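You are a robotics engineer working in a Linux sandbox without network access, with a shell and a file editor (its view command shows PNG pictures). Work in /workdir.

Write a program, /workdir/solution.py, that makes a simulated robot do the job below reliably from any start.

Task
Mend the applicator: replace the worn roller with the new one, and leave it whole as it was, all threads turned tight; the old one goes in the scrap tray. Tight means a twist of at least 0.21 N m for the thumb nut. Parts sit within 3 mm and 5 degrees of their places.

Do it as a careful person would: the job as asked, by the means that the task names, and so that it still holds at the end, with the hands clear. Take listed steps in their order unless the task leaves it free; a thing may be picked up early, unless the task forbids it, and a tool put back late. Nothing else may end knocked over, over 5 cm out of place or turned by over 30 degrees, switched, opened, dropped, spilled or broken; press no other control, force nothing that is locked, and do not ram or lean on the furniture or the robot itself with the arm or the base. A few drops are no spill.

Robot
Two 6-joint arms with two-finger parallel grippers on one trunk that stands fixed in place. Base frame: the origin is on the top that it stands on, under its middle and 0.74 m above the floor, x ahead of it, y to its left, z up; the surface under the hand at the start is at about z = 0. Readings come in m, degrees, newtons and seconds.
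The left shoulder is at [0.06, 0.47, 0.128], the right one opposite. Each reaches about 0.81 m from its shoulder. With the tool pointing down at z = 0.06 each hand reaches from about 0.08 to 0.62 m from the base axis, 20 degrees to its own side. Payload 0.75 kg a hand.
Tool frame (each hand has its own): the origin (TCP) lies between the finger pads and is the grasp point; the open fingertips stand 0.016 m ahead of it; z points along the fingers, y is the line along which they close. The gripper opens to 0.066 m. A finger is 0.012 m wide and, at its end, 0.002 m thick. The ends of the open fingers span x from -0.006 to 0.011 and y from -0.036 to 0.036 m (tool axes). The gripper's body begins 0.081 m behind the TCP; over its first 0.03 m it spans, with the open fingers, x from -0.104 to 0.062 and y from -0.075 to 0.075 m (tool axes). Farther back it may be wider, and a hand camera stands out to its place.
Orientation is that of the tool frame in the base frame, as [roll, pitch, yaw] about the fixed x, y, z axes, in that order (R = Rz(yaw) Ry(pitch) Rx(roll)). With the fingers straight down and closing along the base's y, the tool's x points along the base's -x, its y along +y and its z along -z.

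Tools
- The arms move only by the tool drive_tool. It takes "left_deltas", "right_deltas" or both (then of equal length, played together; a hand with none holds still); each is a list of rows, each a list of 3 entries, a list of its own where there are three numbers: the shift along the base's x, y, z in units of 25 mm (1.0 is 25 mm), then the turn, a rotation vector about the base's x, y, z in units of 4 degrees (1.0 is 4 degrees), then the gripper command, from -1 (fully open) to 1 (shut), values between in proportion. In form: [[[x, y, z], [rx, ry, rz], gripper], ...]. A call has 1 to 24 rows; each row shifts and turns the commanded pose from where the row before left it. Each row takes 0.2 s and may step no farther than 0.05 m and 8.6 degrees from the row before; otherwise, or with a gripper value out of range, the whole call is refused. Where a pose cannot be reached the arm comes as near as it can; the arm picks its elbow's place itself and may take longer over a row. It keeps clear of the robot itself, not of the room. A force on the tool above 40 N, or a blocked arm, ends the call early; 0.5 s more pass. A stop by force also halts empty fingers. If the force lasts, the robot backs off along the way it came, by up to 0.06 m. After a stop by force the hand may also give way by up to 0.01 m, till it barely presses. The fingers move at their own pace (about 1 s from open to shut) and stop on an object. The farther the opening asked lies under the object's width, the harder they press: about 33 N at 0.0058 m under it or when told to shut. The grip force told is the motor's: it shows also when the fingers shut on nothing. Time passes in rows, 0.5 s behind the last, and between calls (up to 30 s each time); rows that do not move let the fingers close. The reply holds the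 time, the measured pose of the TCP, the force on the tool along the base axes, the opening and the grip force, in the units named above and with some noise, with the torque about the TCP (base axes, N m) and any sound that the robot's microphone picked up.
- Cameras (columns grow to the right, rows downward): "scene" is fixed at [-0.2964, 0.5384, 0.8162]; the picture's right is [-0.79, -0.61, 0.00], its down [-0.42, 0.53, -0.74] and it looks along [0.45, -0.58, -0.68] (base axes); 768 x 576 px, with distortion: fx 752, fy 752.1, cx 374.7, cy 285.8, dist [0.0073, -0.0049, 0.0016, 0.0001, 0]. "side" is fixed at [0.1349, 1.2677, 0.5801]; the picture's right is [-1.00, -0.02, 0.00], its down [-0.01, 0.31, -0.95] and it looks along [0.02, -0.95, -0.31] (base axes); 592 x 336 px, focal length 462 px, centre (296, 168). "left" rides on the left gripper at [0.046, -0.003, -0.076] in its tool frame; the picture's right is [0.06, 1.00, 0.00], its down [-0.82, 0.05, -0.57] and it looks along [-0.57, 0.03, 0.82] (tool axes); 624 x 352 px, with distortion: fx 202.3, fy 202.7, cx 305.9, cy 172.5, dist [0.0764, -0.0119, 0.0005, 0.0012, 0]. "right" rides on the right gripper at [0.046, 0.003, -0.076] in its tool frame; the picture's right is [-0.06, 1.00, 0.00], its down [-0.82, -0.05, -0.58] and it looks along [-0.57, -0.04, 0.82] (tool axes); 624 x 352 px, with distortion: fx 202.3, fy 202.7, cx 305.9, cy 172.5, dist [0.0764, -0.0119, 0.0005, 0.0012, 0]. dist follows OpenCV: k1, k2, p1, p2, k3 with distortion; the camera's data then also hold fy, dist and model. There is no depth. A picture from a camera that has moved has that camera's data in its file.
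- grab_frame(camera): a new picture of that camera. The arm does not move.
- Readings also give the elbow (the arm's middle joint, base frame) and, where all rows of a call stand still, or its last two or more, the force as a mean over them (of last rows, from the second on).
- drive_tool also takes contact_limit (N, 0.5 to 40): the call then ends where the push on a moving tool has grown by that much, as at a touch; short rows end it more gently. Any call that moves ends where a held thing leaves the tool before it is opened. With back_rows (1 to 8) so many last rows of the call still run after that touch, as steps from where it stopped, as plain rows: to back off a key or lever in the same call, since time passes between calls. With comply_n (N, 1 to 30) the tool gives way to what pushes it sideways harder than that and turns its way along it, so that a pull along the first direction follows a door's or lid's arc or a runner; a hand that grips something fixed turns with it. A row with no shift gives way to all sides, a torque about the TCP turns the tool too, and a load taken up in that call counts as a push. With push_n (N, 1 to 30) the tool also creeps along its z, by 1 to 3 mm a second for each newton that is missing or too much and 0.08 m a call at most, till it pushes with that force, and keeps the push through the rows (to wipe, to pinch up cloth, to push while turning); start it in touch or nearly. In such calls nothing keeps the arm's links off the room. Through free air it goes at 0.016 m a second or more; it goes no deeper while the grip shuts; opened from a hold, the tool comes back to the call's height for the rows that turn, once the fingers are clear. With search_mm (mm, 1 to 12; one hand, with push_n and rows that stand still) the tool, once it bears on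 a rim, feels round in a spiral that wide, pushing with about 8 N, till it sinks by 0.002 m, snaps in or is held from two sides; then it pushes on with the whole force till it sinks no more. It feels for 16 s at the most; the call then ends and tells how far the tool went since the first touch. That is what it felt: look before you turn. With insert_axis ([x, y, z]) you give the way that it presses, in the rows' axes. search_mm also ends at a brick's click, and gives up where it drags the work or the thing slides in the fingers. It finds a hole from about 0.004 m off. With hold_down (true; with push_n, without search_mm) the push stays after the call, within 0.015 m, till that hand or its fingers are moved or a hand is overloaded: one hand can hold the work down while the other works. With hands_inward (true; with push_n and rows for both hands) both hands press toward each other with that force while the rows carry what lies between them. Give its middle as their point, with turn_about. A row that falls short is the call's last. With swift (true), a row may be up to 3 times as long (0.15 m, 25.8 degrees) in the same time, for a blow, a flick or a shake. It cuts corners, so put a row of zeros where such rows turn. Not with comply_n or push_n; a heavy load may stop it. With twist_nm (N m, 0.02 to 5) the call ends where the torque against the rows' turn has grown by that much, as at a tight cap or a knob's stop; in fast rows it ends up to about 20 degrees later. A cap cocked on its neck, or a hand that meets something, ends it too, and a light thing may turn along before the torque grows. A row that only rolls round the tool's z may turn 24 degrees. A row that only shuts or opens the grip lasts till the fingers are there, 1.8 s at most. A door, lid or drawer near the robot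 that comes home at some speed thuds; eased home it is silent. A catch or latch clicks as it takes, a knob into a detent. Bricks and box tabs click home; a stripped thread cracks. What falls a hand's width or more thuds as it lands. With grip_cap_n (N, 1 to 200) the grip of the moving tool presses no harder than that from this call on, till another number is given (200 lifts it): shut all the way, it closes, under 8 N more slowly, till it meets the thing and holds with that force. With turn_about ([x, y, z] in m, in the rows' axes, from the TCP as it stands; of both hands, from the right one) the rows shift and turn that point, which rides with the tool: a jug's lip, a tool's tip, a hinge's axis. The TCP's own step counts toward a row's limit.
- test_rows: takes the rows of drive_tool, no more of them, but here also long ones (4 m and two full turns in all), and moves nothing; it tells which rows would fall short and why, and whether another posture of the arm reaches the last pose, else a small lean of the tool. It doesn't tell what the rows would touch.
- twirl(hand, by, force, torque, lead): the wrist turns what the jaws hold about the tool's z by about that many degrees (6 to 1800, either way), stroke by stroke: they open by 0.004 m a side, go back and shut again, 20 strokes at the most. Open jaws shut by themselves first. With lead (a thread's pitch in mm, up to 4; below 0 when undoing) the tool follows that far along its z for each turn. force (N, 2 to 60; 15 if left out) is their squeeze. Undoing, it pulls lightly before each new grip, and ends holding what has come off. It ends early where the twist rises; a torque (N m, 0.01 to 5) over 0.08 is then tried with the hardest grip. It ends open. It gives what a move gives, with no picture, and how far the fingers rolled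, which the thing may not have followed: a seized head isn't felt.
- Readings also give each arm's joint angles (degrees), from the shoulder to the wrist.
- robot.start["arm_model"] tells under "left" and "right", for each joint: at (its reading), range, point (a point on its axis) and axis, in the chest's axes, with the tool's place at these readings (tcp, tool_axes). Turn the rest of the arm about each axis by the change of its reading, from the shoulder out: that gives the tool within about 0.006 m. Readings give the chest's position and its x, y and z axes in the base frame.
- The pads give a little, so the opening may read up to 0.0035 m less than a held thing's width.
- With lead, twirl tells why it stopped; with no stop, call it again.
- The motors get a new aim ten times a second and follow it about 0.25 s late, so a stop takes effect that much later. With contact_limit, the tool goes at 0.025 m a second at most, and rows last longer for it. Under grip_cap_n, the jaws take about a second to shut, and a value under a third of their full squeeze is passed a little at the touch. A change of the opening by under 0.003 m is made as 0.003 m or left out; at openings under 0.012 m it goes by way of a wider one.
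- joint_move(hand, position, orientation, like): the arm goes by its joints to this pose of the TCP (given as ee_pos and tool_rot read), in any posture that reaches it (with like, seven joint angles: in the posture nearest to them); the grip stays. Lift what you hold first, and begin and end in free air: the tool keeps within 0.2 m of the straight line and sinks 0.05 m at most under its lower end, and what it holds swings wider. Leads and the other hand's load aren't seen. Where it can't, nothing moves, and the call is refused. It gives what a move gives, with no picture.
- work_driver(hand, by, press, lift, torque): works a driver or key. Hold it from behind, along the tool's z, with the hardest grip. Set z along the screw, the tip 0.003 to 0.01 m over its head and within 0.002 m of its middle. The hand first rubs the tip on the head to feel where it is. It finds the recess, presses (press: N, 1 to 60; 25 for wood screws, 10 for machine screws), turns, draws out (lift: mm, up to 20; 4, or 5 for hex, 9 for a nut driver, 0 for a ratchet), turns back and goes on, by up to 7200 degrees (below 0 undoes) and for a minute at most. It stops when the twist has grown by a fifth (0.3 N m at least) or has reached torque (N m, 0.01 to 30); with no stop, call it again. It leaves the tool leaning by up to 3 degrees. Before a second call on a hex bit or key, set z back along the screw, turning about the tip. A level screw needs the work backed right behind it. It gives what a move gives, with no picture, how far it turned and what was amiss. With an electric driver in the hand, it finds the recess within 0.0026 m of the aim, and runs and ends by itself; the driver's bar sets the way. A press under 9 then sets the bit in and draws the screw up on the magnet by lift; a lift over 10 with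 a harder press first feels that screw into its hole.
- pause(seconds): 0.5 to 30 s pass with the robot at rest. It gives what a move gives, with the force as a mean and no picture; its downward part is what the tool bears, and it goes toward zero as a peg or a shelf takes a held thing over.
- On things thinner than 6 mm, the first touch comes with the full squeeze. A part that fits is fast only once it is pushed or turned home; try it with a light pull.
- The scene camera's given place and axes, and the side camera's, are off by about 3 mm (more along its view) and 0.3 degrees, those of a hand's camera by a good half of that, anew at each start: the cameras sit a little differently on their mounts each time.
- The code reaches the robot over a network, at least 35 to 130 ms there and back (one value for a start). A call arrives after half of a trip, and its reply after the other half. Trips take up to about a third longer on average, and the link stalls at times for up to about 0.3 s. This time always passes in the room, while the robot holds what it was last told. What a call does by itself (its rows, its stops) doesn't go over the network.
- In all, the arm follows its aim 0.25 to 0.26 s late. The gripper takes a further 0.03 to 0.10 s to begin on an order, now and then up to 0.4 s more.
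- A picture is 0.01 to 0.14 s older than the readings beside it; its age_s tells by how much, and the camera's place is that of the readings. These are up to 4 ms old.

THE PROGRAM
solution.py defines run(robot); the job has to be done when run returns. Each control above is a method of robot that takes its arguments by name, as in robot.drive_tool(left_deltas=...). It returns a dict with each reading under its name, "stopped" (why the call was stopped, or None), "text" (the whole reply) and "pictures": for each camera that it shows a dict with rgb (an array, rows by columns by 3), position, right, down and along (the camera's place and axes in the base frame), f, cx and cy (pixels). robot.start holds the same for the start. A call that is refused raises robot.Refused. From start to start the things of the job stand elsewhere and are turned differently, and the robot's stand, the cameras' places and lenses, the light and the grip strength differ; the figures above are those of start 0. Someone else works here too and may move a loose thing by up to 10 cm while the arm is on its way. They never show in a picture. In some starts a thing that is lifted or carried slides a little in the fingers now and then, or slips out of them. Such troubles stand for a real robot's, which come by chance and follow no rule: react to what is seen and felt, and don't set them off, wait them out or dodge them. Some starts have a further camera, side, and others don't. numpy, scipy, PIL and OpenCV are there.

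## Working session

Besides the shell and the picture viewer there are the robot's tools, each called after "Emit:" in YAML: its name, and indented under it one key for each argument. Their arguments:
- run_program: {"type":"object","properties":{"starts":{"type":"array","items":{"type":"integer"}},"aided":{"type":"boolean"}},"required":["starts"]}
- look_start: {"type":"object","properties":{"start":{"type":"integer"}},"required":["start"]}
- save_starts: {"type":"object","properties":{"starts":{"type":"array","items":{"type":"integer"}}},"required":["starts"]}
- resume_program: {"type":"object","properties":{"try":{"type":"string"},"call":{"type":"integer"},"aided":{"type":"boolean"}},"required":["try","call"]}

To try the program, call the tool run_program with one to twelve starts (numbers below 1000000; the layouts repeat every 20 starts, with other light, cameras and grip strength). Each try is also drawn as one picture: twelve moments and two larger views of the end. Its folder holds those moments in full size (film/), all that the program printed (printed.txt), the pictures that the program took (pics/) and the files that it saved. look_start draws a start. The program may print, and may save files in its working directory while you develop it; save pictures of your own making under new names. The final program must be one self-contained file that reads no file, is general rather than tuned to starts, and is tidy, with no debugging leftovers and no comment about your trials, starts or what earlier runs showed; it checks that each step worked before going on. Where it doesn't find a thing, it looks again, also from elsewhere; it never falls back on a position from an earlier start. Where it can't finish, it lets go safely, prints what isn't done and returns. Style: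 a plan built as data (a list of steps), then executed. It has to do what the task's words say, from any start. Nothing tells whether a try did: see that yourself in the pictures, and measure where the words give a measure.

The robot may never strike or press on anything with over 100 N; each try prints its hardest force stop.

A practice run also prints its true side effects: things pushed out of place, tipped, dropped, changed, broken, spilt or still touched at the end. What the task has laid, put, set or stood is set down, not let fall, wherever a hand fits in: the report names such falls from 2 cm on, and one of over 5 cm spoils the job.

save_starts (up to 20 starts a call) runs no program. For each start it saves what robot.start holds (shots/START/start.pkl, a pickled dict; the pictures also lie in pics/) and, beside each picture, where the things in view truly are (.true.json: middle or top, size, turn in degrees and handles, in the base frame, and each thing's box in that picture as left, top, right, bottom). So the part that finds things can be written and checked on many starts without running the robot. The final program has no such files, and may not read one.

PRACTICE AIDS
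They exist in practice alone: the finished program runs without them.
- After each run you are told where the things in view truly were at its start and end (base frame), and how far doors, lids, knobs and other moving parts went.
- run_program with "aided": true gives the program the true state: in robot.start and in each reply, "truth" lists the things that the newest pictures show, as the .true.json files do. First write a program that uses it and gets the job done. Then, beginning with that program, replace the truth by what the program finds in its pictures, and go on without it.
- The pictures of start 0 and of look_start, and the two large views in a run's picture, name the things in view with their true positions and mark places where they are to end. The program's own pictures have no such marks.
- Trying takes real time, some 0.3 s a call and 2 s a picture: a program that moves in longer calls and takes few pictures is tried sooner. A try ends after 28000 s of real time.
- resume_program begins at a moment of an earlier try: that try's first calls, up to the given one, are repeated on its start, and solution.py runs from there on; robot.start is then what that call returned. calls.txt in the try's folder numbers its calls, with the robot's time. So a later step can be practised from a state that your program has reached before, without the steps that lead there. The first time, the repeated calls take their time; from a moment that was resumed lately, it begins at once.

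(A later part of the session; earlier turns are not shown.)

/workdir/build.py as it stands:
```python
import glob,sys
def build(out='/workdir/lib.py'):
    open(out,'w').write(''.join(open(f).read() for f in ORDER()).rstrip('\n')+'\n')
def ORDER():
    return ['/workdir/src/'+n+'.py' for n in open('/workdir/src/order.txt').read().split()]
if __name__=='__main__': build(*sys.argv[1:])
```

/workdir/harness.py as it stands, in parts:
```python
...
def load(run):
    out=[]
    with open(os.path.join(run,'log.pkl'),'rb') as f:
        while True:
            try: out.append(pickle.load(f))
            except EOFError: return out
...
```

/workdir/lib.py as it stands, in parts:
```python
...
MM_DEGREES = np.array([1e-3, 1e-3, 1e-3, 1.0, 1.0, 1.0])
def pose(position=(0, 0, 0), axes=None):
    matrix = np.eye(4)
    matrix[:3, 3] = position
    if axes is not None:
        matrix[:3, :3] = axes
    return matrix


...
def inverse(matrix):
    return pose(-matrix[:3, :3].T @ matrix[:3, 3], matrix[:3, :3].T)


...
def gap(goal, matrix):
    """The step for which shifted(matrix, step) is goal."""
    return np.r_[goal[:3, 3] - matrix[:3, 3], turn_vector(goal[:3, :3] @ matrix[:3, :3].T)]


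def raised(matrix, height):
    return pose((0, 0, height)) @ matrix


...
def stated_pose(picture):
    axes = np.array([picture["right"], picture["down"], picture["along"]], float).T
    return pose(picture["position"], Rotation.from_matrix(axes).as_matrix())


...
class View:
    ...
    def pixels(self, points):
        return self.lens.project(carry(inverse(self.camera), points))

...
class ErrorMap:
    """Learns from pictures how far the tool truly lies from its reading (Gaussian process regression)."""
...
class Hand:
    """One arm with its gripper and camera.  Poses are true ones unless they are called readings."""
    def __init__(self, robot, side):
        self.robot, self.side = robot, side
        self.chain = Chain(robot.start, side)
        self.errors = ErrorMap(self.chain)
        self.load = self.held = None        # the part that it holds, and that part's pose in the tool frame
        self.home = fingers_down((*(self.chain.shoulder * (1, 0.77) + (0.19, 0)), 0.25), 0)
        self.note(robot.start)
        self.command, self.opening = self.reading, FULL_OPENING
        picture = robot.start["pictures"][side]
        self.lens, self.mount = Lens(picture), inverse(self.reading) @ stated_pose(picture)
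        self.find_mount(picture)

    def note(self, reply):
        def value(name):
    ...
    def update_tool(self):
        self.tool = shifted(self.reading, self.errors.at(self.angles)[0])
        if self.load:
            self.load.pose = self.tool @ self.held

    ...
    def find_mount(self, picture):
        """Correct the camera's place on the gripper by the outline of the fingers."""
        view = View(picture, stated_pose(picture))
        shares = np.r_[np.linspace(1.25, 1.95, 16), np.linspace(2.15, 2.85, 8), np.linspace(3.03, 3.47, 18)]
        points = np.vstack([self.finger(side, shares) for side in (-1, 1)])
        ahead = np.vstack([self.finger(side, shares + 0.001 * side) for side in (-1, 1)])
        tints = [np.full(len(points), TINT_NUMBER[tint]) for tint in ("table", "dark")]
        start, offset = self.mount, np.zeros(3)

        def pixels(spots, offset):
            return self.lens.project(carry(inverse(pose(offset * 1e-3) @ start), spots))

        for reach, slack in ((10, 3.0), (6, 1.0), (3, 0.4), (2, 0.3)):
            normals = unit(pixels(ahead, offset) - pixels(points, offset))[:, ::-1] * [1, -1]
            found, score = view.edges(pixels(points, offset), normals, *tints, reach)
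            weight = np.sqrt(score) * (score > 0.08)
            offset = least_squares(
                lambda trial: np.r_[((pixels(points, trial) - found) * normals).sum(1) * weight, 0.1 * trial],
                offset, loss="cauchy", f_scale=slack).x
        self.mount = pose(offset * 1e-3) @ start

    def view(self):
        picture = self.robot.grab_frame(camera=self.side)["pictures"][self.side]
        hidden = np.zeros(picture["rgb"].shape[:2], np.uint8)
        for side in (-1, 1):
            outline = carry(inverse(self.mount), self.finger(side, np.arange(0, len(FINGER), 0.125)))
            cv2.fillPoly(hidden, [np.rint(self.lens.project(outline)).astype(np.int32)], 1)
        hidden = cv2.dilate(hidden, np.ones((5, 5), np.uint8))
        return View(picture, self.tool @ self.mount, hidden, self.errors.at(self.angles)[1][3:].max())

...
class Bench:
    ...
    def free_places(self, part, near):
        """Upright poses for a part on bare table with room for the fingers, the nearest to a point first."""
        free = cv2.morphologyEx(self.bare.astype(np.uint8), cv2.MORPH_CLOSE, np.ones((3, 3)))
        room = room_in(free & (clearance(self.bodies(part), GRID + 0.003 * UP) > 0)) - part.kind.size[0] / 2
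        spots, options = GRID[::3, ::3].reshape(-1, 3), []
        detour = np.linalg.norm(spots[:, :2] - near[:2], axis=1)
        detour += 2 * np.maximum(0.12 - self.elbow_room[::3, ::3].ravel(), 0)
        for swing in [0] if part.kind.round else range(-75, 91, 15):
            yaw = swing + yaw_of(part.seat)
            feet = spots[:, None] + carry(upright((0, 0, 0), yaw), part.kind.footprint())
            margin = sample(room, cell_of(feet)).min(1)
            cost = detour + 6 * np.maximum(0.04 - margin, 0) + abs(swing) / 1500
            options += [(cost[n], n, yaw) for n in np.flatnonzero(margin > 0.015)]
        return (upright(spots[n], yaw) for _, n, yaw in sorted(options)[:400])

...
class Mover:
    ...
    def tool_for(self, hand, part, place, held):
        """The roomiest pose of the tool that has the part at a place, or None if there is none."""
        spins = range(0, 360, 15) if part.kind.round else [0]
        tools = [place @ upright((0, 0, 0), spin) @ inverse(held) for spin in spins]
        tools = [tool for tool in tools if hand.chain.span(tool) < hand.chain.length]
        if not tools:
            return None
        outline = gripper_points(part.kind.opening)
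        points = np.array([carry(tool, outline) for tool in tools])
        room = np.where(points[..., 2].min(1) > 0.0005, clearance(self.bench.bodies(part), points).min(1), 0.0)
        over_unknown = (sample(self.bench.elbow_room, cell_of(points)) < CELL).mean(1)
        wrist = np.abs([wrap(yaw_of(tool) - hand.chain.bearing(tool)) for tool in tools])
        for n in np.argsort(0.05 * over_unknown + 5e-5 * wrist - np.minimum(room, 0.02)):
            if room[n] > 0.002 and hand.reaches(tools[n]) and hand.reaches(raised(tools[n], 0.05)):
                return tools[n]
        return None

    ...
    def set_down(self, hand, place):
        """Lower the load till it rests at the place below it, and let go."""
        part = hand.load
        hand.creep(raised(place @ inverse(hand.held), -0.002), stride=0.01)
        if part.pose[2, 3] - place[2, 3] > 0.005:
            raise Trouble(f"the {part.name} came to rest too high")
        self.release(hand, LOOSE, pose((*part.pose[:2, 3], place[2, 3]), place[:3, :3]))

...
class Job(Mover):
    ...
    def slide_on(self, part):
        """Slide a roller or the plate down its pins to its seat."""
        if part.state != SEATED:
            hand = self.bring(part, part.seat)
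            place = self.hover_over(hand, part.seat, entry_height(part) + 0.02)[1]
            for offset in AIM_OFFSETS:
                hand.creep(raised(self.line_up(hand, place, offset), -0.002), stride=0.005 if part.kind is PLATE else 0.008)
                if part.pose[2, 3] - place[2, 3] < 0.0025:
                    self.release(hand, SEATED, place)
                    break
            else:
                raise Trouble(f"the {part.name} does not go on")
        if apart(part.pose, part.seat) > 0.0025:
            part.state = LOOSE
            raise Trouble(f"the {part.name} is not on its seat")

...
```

```bash
cd /workdir && python3 - <<'E'
p='src/d_hand.py'; s=open(p).read()
s=s.replace('''        self.find_mount(picture)

''','''        self.mount_found = self.find_mount(picture)

''')
s=s.replace('''        """Correct the camera's place on the gripper by the outline of the fingers."""''','''        """Correct the camera's place on the gripper by the outline of the fingers, if that shows well."""''')
s=s.replace('''            offset = least_squares(
                lambda trial: np.r_[((pixels(points, trial) - found) * normals).sum(1) * weight, 0.1 * trial],
                offset, loss="cauchy", f_scale=slack).x
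        self.mount = pose(offset * 1e-3) @ start
''','''            offset = least_squares(
                lambda trial: np.r_[((pixels(points, trial) - found) * normals).sum(1) * weight, 0.1 * trial],
                offset, loss="cauchy", f_scale=slack).x
        good = (weight > 0) & (np.abs(((pixels(points, offset) - found) * normals).sum(1)) < 0.8)
        self.mount_quality = [good[np.tile(shares.astype(int), 2) == n].mean() for n in (1, 2, 3)], offset
        if min(good[np.tile(shares.astype(int), 2) == side].mean() for side in (1, 2, 3)) < 0.45:
            return False
        self.mount, self.errors = pose(offset * 1e-3) @ start, ErrorMap(self.chain)
        self.update_tool()
        return True
''')
s=s.replace('''        hidden = np.zeros(picture''','''        self.mount_found = self.mount_found or self.find_mount(picture)
        hidden = np.zeros(picture''')
open(p,'w').write(s)
p='src/f_moves.py'; s=open(p).read()
s=s.replace("0.05 * over_unknown","0.3 * over_unknown").replace("raised(place @ inverse(hand.held), -0.002), stride=0.01","raised(place @ inverse(hand.held), -0.0007), stride=0.01")
open(p,'w').write(s)
p='src/e_bench.py'; s=open(p).read()
s=s.replace("2 * np.maximum(0.12 - self.elbow_room","4 * np.maximum(0.125 - self.elbow_room")
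open(p,'w').write(s)
p='src/g_job.py'; s=open(p).read()
s=s.replace("offset), -0.002), stride","offset), -0.001), stride")
open(p,'w').write(s)
E
python3 build.py; cat > t6.py <<'E'
from lib import *
import pickle
from harness import load
np.set_printoptions(suppress=True,precision=2,linewidth=200)
for n in range(20):
    s=pickle.load(open(f'shots/{n}/start.pkl','rb')); r=type('R',(),dict(start=s))
    print(n,*[(h.mount_found,np.array(h.mount_quality[0]),h.mount_quality[1]) for h in (Hand(r,'left'),Hand(r,'right'))])
L=load('runs/008_start0'); r=type('R',(),dict(start=L[0][2])); h=Hand(r,'right'); m0=inverse(h.reading)@stated_pose(L[0][2]['pictures']['right']); print(h.mount_quality[1])
for i,(n,k,x) in enumerate(L):
    if n=='grab_frame':
        h.note(x); h.mount=m0; print(i,h.width,h.find_mount(x['pictures']['right']),np.array(h.mount_quality[0]),h.mount_quality[1])
E
python3 t6.py; python3 fake.py 0 2>&1 | cut -c1-190 | sed -n '/=== 9/,$p' | grep -v sight
```

```text
0 (True, array([0.97, 1.  , 1.  ]), array([-1.19, -0.02, -0.87])) (True, array([0.91, 1.  , 0.97]), array([-0.81, -2.34, -1.59]))
1 (True, array([1., 1., 1.]), array([ 0.11, -2.46,  0.13])) (True, array([0.88, 0.94, 0.92]), array([-0.67, -0.09,  0.85]))
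2 (True, array([0.97, 1.  , 0.94]), array([-0.49,  0.4 , -1.78])) (True, array([0.94, 0.88, 0.97]), array([-1.37,  1.58, -0.61]))
3 (True, array([1., 1., 1.]), array([-0.68, -1.21, -1.13])) (True, array([0.75, 1.  , 0.89]), array([-2.16, -0.18,  1.15]))
4 (True, array([1., 1., 1.]), array([-2.61,  0.65,  2.85])) (True, array([0.94, 1.  , 0.94]), array([-2.11,  1.83,  1.55]))
5 (True, array([0.91, 1.  , 0.86]), array([ 1.39,  0.67, -3.89])) (True, array([0.75, 1.  , 1.  ]), array([-0.8 ,  3.26,  0.88]))
6 (True, array([1., 1., 1.]), array([-2.39,  0.63, -1.57])) (True, array([0.91, 1.  , 1.  ]), array([-1.1 ,  0.16, -0.66]))
7 (True, array([0.97, 1.  , 1.  ]), array([-1.26, -2.05, -1.65])) (True, array([0.78, 1.  , 0.94]), array([-2.79, -2.65, -1.08]))
8 (True, array([1., 1., 1.]), array([ 1.49, -0.92, -1.26])) (True, array([0.78, 0.81, 0.97]), array([-0.54, -2.75,  1.01]))
9 (True, array([0.94, 1.  , 1.  ]), array([ 0.  , -0.34, -1.28])) (True, array([0.66, 0.5 , 0.89]), array([ 1.76,  0.96, -3.1 ]))
10 (True, array([0.81, 1.  , 0.97]), array([-1.16, -0.13, -0.04])) (True, array([0.78, 1.  , 0.97]), array([-2.93, -0.52, -1.52]))
11 (True, array([1.  , 1.  , 0.97]), array([-1.14, -1.12, -0.54])) (True, array([0.59, 1.  , 0.89]), array([-1.67,  0.22,  0.58]))
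12 (True, array([0.97, 1.  , 1.  ]), array([ 1.68,  1.28, -3.85])) (True, array([0.91, 1.  , 0.97]), array([ 0.05,  0.32, -0.29]))
13 (True, array([1.  , 1.  , 0.92]), array([-1.62,  1.1 ,  2.74])) (False, array([0.75, 0.38, 0.86]), array([-2.66,  0.92, -2.39]))
14 (True, array([1., 1., 1.]), array([ 2.4 , -1.58, -2.84])) (True, array([0.88, 1.  , 1.  ]), array([-0.88,  0.37, -0.13]))
15 (True, array([1.  , 0.75, 1.  ]), array([-0.24, -0.76,  0.93])) (True, array([0.66, 1.  , 0.86]), array([-0.05, -0.46, -1.68]))
16 (True, array([1.  , 1.  , 0.97]), array([ 2.02,  0.61, -2.47])) (True, array([0.91, 1.  , 0.89]), array([ 1.45, -0.37, -0.7 ]))
17 (True, array([0.97, 1.  , 1.  ]), array([ 0.38,  1.  , -0.59])) (True, array([0.69, 0.81, 0.92]), array([0.63, 0.75, 3.46]))
18 (True, array([1., 1., 1.]), array([ 0.39, -0.19, -1.19])) (True, array([0.81, 1.  , 0.89]), array([-0.93, -1.21,  0.63]))
19 (True, array([0.5 , 0.62, 1.  ]), array([-0.74,  0.69, -3.14])) (True, array([0.88, 1.  , 0.97]), array([-2.46,  2.26,  1.56]))
[-0.81 -2.34 -1.59]
[207 291.6] === 9 put the side plate back (cpu 68)
[208 294.4]  travel miss [-0. -0.  0.  0.  0.  0.] r tool [   8. -192.   51.] yaw 60 lean 0.0 q6 40 lag [-0.  0.  0.] w 0.062 F [0. 0. 0.] T 0.0
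[209 294.4]   confirm side plate True 292 1.00 ag 0.98 at [   8. -192.    0.] d [-0.  -0.1  0.  -0.   0.  -0. ] | bel-true [-0.   0.1  0. ] tilt 0.0/0.1 yaw -30.02/-30.0
[213 297.6]   creep True 3 miss [-0.  0. -0. -0.  0.  0.] r tool [   8.  -192.    17.6] yaw 60 lean 0.0 q6 40 lag [-0.  0.  0.] w 0.062 F [0. 0. 0.] T 0.0
[214 297.6]   confirm side plate True 372 1.00 ag 0.98 at [   8. -192.    0.] d [ 0.  0. -0.  0. -0.  0.] | bel-true [-0.   0.1  0. ] tilt 0.0/0.1 yaw -30.00/-30.0
[215 299.2]   take side plate foot [ 0.   0.  17.5] axis [ 0. -0.] r tool [   8.  -192.    17.5] yaw 60 lean 0.0 q6 40 lag [-0.  0. -0.] w 0.038 F [0. 0. 0.] T 0.0
[217 300.8]   creep True 2 miss [ 0. -0. -0.  0. -0. -0.] r tool [   8.  -192.    25.6] yaw 60 lean 0.0 q6 40 lag [-0.  0.  0.] w 0.038 F [0. 0. 0.] T 0.0
[218 303.8]  travel miss [-0. -0.  0.  0.  0.  0.] r tool [ 179.9 -149.9  133.5] yaw 90 lean 0.0 q6 -21 lag [-0.  0.  0.] w 0.038 F [0. 0. 0.] T 0.0
[219 303.8]   load True 251 1.00 ag 0.98 foot [-0.1 -0.  17.7] axis [0.1 0. ] d [-0.1 -0.   0.1  0.  -0.1 -0. ] | bel-true [ 0.1  0.1 -0.2] tilt 0.1/0.1 yaw 0.02/0.0
[222 306.2]   creep True 3 miss [ 0.   0.  -0.3 -0.   0.  -0. ] r tool [ 179.9 -150.   116.9] yaw 90 lean 0.1 q6 -21 lag [-0.  0.  0.] w 0.038 F [0. 0. 0.] T 0.0
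[223 306.2]   load True 305 1.00 ag 0.97 foot [ 0.   0.  17.5] axis [ 0. -0.] d [ 0.1  0.  -0.1 -0.   0.1  0. ] | bel-true [-0. -0. -0.] tilt 0.0/0.1 yaw -0.01/-0.0
[228 310.2]   creep True 5 miss [ 0.   0.  -0.2  0.  -0.   0. ] r tool [ 180.  -149.9   94.7] yaw 90 lean 0.0 q6 -21 lag [-0.  0.  0.] w 0.038 F [0. 0. 0.] T 0.0
[231 312.5]   confirm side plate True 291 1.00 ag 0.98 at [ 180.  -149.9   77.5] d [ 0.   0.  -0.5 -0.   0.  -0. ] | bel-true [0.  0.  0.3] tilt 0.0/0.1 yaw -0.06/-0.0
[231 312.5] === 10 start the first thumb nut on its stud (cpu 78)
[232 315.5]  travel miss [-0. -0.  0.  0.  0.  0.] r tool [  79.9 -312.2   59.1] yaw 90 lean 0.0 q6 -8 lag [0. 0. 0.] w 0.053 F [0. 0. 0.] T 0.0
[233 315.5]   confirm first nut True 81 1.00 ag 0.99 at [  79.9 -312.2    0.2] d [-0.   0.   0.1 -0.  -0.   0. ] | bel-true [-0.1  0.1  0.2] tilt 0.0/0.1 yaw -40.7
[237 318.7]   creep True 3 miss [-0.   0.  -0.2 -0.   0.   0. ] r tool [  79.9 -312.2   20.9] yaw 90 lean 0.0 q6 -8 lag [0. 0. 0.] w 0.053 F [0. 0. 0.] T 0.0
[238 318.7]   confirm first nut True 107 1.00 ag 0.99 at [  80.  -312.3    0.1] d [ 0. -0. -0. -0. -0. -0.] | bel-true [-0.1  0.1  0.1] tilt 0.0/0.1 yaw -40.7
[239 320.3]   take first nut foot [-0.   0.  20.7] axis [ 0. -0.] r tool [  79.9 -312.3   20.9] yaw 90 lean 0.0 q6 -8 lag [ 0.  0. -0.] w 0.029 F [0. 0. 0.] T 0.0
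[241 321.9]   creep True 2 miss [ 0. -0. -0. -0. -0. -0.] r tool [  79.9 -312.3   28.9] yaw 90 lean 0.0 q6 -8 lag [0. 0. 0.] w 0.029 F [0. 0. 0.] T 0.0
[243 328.3]  travel miss [-0. -0.  0.  0.  0.  0.] r tool [ 179.9 -265.   136.7] yaw -136 lean 0.0 q6 -165 lag [0. 0. 0.] w 0.029 F [0. 0. 0.] T 0.0
[244 328.3]   load True 60 1.00 ag 0.98 foot [-0.1 -0.  20.9] axis [-0.2  0. ] d [-0.1 -0.   0.2  0.   0.2  0. ] | bel-true [-0.1 -0.1  0.2] tilt 0.3/0.2 yaw 93.4
[247 330.7]   creep True 3 miss [ 0.   0.  -0.3 -0.1  0.1  0. ] r tool [ 180.  -264.9  120.2] yaw -136 lean 0.1 q6 -165 lag [0. 0. 0.] w 0.029 F [0. 0. 0.] T 0.0
[248 330.7]   load True 64 1.00 ag 0.98 foot [-0.1 -0.  20.9] axis [-0.2  0. ] d [ 0. -0. -0.  0.  0.  0.] | bel-true [-0.1 -0.1  0.1] tilt 0.1/0.1 yaw 93.4
[249 331.5]   creep True 1 miss [ 0.   0.  -0.3 -0.1  0.1  0. ] r tool [ 179.9 -264.9  117.2] yaw -136 lean 0.1 q6 -165 lag [0. 0. 0.] w 0.029 F [0. 0. 0.] T 0.0
[253 338.5]   pull False 2 r tool [ 180. -265.  117.] yaw -106 lean 0.2 q6 165 lag [0. 0. 0.] w 0.029 F [0. 0. 0.] T 0.0
[253 338.5] === 11 tighten the first thumb nut (cpu 86)
[257 348.2]   turn nut z 93.6 r tool [ 180.  -265.   113.9] yaw -106 lean 0.2 q6 165 lag [0. 0. 0.] w 0.029 F [0. 0. 0.] T 0.0 
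[261 357.9]   turn nut z 92.5 r tool [ 180.  -265.   112.8] yaw -106 lean 0.2 q6 165 lag [0. 0. 0.] w 0.029 F [0. 0. 0.] T 0.0 
[265 367.6]   turn nut z 91.3 r tool [ 180.  -265.   111.6] yaw -106 lean 0.2 q6 165 lag [0. 0. 0.] w 0.029 F [0. 0. 0.] T 0.0 
[269 377.3]   turn nut z 90.2 r tool [ 180.  -265.   110.5] yaw -106 lean 0.2 q6 165 lag [0. 0. 0.] w 0.029 F [0. 0. 0.] T 0.0 
[273 388.6]   turn nut z 89.0 r tool [ 180.  -265.   109.4] yaw -106 lean 0.2 q6 165 lag [0. 0. 0.] w 0.029 F [0. 0. 0.] T 0.0 
[277 398.3]   turn nut z 88.3 r tool [ 180.2 -264.8  108.7] yaw 14 lean 0.2 q6 45 lag [0. 0. 0.] w 0.029 F [0. 0. 0.] T 0.13 STOP
[282 402.3]   nip True [0.13, np.float64(0.2), np.float64(0.26), np.float64(0.33), np.float64(0.4), np.float64(0.46)] r tool [ 180.2 -264.9  108.7] yaw -1 lean 0.2 q6 60 lag [0. 0. 0.] w 0.0
[286 405.6]   confirm first nut True 81 1.00 ag 0.95 at [ 179.9 -264.9   88.3] d [ 0.  0. -0.  0. -0. -0.] | bel-true [-0.   0.   0.3] tilt 0.0/0.0 yaw -0.0
[286 405.6] === 12 start the second thumb nut on its stud (cpu 90)
[288 412.4]  travel miss [-0. -0.  0.  0.  0.  0.] r tool [  80.  -240.1   59. ] yaw 180 lean 0.0 q6 -96 lag [0. 0. 0.] w 0.053 F [0. 0. 0.] T 0.0
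[289 412.4]   confirm second nut True 81 1.00 ag 0.99 at [  79.9 -240.1    0.1] d [-0. -0.  0. -0.  0. -0.] | bel-true [-0.1  0.1  0.1] tilt 0.0/0.3 yaw -55.7
[293 415.6]   creep True 3 miss [-0.   0.  -0.2  0.   0.   0. ] r tool [  80.  -240.1   20.8] yaw 180 lean 0.0 q6 -96 lag [0. 0. 0.] w 0.053 F [0. 0. 0.] T 0.0
[294 415.6]   confirm second nut True 107 1.00 ag 0.99 at [  80.  -240.1    0.1] d [ 0. -0. -0. -0.  0.  0.] | bel-true [-0.1  0.   0.1] tilt 0.0/0.3 yaw -55.7
[295 417.2]   take second nut foot [ 0.   0.  20.8] axis [ 0. -0.] r tool [  80.  -240.1   20.8] yaw 180 lean 0.0 q6 -96 lag [ 0.  0. -0.] w 0.029 F [0. 0. 0.] T 0.0
[297 418.8]   creep True 2 miss [ 0. -0. -0. -0. -0. -0.] r tool [  80.  -240.1   28.8] yaw 180 lean 0.0 q6 -96 lag [0. 0. 0.] w 0.029 F [0. 0. 0.] T 0.0
[298 422.2]  travel miss [-0. -0. -0.  0.  0.  0.] r tool [180.  -34.9 136.8] yaw -121 lean 0.0 q6 -165 lag [0. 0. 0.] w 0.029 F [0. 0. 0.] T 0.0
[299 422.2]   load True 59 1.00 ag 0.97 foot [ 0.   0.1 20.7] axis [-0. -0.] d [ 0.   0.1 -0.  -0.   0.  -0. ] | bel-true [0. 0. 0.] tilt 0.1/0.3 yaw 3.3
[302 424.6]   creep True 3 miss [ 0.   0.  -0.3  0.   0.   0. ] r tool [179.9 -34.9 120. ] yaw -121 lean 0.0 q6 -165 lag [0. 0. 0.] w 0.029 F [0. 0. 0.] T 0.0
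[303 424.6]   load True 63 1.00 ag 0.97 foot [-0.   0.1 20.8] axis [ 0.2 -0.1] d [-0.1  0.   0.  -0.  -0.2  0. ] | bel-true [ 0.1 -0.   0. ] tilt 0.2/0.3 yaw 3.3
[304 425.4]   creep True 1 miss [-0.   0.  -0.3  0.1 -0.1  0. ] r tool [179.9 -34.9 117.1] yaw -121 lean 0.0 q6 -165 lag [0. 0. 0.] w 0.029 F [0. 0. 0.] T 0.0
[308 432.4]   pull False 2 r tool [180.  -34.9 117.1] yaw -91 lean 0.0 q6 165 lag [0. 0. 0.] w 0.029 F [0. 0. 0.] T 0.0
[308 432.4] === 13 tighten the second thumb nut (cpu 98)
[312 442.1]   turn nut z 93.6 r tool [180.  -34.9 114.1] yaw -91 lean 0.0 q6 165 lag [0. 0. 0.] w 0.029 F [0. 0. 0.] T 0.0 
[316 451.8]   turn nut z 92.5 r tool [180.  -34.9 112.9] yaw -91 lean 0.0 q6 165 lag [0. 0. 0.] w 0.029 F [0. 0. 0.] T 0.0 
[320 461.5]   turn nut z 91.3 r tool [180.  -34.9 111.8] yaw -91 lean 0.0 q6 165 lag [0. 0. 0.] w 0.029 F [0. 0. 0.] T 0.0 
[324 471.2]   turn nut z 90.2 r tool [180.  -34.9 110.6] yaw -91 lean 0.0 q6 165 lag [0. 0. 0.] w 0.029 F [0. 0. 0.] T 0.0 
[328 482.5]   turn nut z 89.0 r tool [180.  -34.9 109.5] yaw -91 lean 0.0 q6 165 lag [0. 0. 0.] w 0.029 F [0. 0. 0.] T 0.0 
[332 492.2]   turn nut z 88.3 r tool [180.2 -34.7 108.8] yaw 29 lean 0.0 q6 45 lag [0. 0. 0.] w 0.029 F [0. 0. 0.] T 0.13 STOP
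[337 496.2]   nip True [0.13, np.float64(0.2), np.float64(0.26), np.float64(0.33), np.float64(0.4), np.float64(0.46)] r tool [180.2 -34.7 108.8] yaw 14 lean 0.0 q6 60 lag [0. 0. 0.] w 0.029 
[341 499.5]   confirm second nut True 75 1.00 ag 0.95 at [180.1 -34.9  87.9] d [ 0.1  0.  -0.4 -0.  -0.   0. ] | bel-true [ 0.2  0.  -0.1] tilt 0.0/0.0 yaw -0.0
[341 499.5] === 14 take the hands clear and check the result (cpu 101)
[342 502.9]  travel miss [-0.  0.  0.  0. -0.  0.] r tool [ 249.9 -361.9  250. ] yaw -0 lean 0.0 q6 29 lag [0. 0. 0.] w 0.053 F [0. 0. 0.] T 0.0
[343 502.9]   confirm scrap tray True 246 1.00 ag 0.96 at [199.9 215.1   0.3] d [-0.1 -0.1 -0.1  0.   0.   0.1] | bel-true [-0.1  0.1  0.3] tilt 0.1/0.0 yaw 0.05/-0.0
[343 502.9] DONETraceback (most recent call last):
  File "/workdir/t6.py", line 11, in <module>
    h.note(x); h.mount=m0; print(i,h.width,h.find_mount(x['pictures']['right']),np.array(h.mount_quality[0]),h.mount_quality[1])
    ~~~~~~^^^
  File "/workdir/lib.py", line 718, in note
    self.reading = pose(value("ee_pos"), Rotation.from_euler("xyz", value("tool_rot"), degrees=True).as_matrix())
                        ~~~~~^^^^^^^^^^
  File "/workdir/lib.py", line 716, in value
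    return np.array(reply[f"{self.side}_{name}"], float)
                    ~~~~~^^^^^^^^^^^^^^^^^^^^^^^
KeyError: 'right_ee_pos'
```

```bash
cd /workdir && cat > t6.py <<'E'
from lib import *
import pickle
from harness import load
np.set_printoptions(suppress=True,precision=2,linewidth=200)
for run in ('runs/008_start0','runs/005_start10'):
  L=load(run); r=type('R',(),dict(start=L[0][2])); h=Hand(r,'right'); m0=inverse(h.reading)@stated_pose(L[0][2]['pictures']['right']); print(h.mount_quality[1])
  print({k:v for k,v in L[3][2]['pictures']['right'].items() if k!='rgb'})
  for i,(n,k,x) in enumerate(L):
    if n=='grab_frame' and k['camera']=='right':
        h.mount=m0; print(i,h.width,h.find_mount(x['pictures']['right']),np.array(h.mount_quality[0]),h.mount_quality[1],gap(stated_pose(x['pictures']['right'])@inverse(m0),h.reading)/MM_DEGREES)
    elif n!='grab_frame' and 'right_ee_pos' in x: h.note(x)
E
python3 t6.py
```

```text
[-0.81 -2.34 -1.59]
{'position': array([ 0.13, -0.19,  0.29]), 'right': array([ 0.06,  1.  , -0.02]), 'down': array([ 0.82, -0.04,  0.57]), 'along': array([ 0.57, -0.05, -0.82]), 'f': 202.3, 'cx': 305.9, 'cy': 172.5, 'fy': 202.7, 'dist': array([ 0.08, -0.01,  0.  ,  0.  ,  0.  ]), 'model': 'radial', 'age_s': 0.036}
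3 0.0659 True [0.91 1.   1.  ] [-0.8  -2.32 -1.53] [-0.09 -0.24  0.22  0.02  0.11  0.01]
6 0.0659 True [1.   1.   0.94] [-0.82 -2.34 -1.6 ] [-2.17  0.35 -0.44 -0.03 -0.05  0.08]
30 0.0292 False [0.88 0.25 0.72] [-0.72 -2.36 -2.02] [-0.43  1.5   0.3  -0.1   0.04  0.03]
32 0.0292 False [0.81 0.25 0.72] [-0.75 -2.36 -1.72] [-0.    0.12  0.3   0.04  0.05 -0.02]
76 0.0281 False [1.   0.19 0.58] [-0.7  -2.4  -1.86] [-2.27  0.8  -0.62 -0.12 -0.14  0.1 ]
83 0.0277 False [0.91 0.   0.61] [-0.61 -2.39 -2.08] [-2.34  0.76 -0.09 -0.13 -0.06  0.09]
85 0.0277 False [0.91 0.   0.61] [-0.54 -2.38 -2.24] [-2.07  0.84  0.04 -0.17 -0.08  0.01]
87 0.0277 False [0.94 0.   0.56] [-0.25 -2.39 -3.06] [-2.09  0.26  0.17 -0.03 -0.07 -0.05]
89 0.0274 False [0.91 0.   0.56] [-0.78 -2.39 -1.72] [-2.07  0.23  0.06 -0.03 -0.03  0.04]
103 0.0292 False [0.44 0.06 0.31] [-0.77 -2.46 -1.63] [ 0.19  0.51  0.1  -0.04  0.03  0.08]
113 0.0277 False [0.41 0.   0.5 ] [-0.19 -2.29 -2.95] [0.2  0.53 0.27 0.05 0.02 0.03]
122 0.0274 False [0.5  0.   0.67] [-0.78 -2.35 -1.48] [ 0.13  0.15  0.21  0.01  0.08 -0.  ]
131 0.0281 False [0.72 0.06 0.67] [-0.54 -2.37 -2.29] [-0.25 -0.39  0.31  0.04 -0.02 -0.08]
140 0.0266 True [0.72 0.62 0.58] [-0.61 -2.34 -2.05] [-1.22 -0.08  0.3   0.04 -0.04 -0.45]
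149 0.0137 False [0.66 0.   0.22] [ 0.47 -2.4  -4.73] [-1.96  0.05  0.24 -0.03 -0.12 -0.16]
153 0.0 False [0.66 0.12 0.  ] [-0.97 -2.67  0.22] [-2.32  0.36  0.01 -0.15 -0.1   0.01]
[-2.93 -0.52 -1.52]
{'position': array([ 0.08, -0.19,  0.29]), 'right': array([ 0.06,  1.  , -0.02]), 'down': array([ 0.82, -0.04,  0.57]), 'along': array([ 0.57, -0.05, -0.82]), 'f': 202.3, 'cx': 305.9, 'cy': 172.5, 'fy': 202.7, 'dist': array([ 0.08, -0.01,  0.  ,  0.  ,  0.  ]), 'model': 'radial', 'age_s': 0.037}
3 0.0661 True [0.97 1.   1.  ] [-2.93 -0.5  -1.49] [-0.38 -0.35 -0.27 -0.03 -0.02  0.01]
8 0.0661 True [0.91 1.   1.  ] [-2.93 -0.52 -1.56] [-0.35 -0.21 -0.48 -0.04  0.02 -0.02]
```

```bash
cd /workdir && sed -i '/self.mount_quality = /d' src/d_hand.py && python3 build.py && cat > solution.py <<'E'
import sys; sys.path.insert(0,'/workdir')
import dev
def run(robot): dev.run(robot)
E
```

```text
(no output)
```

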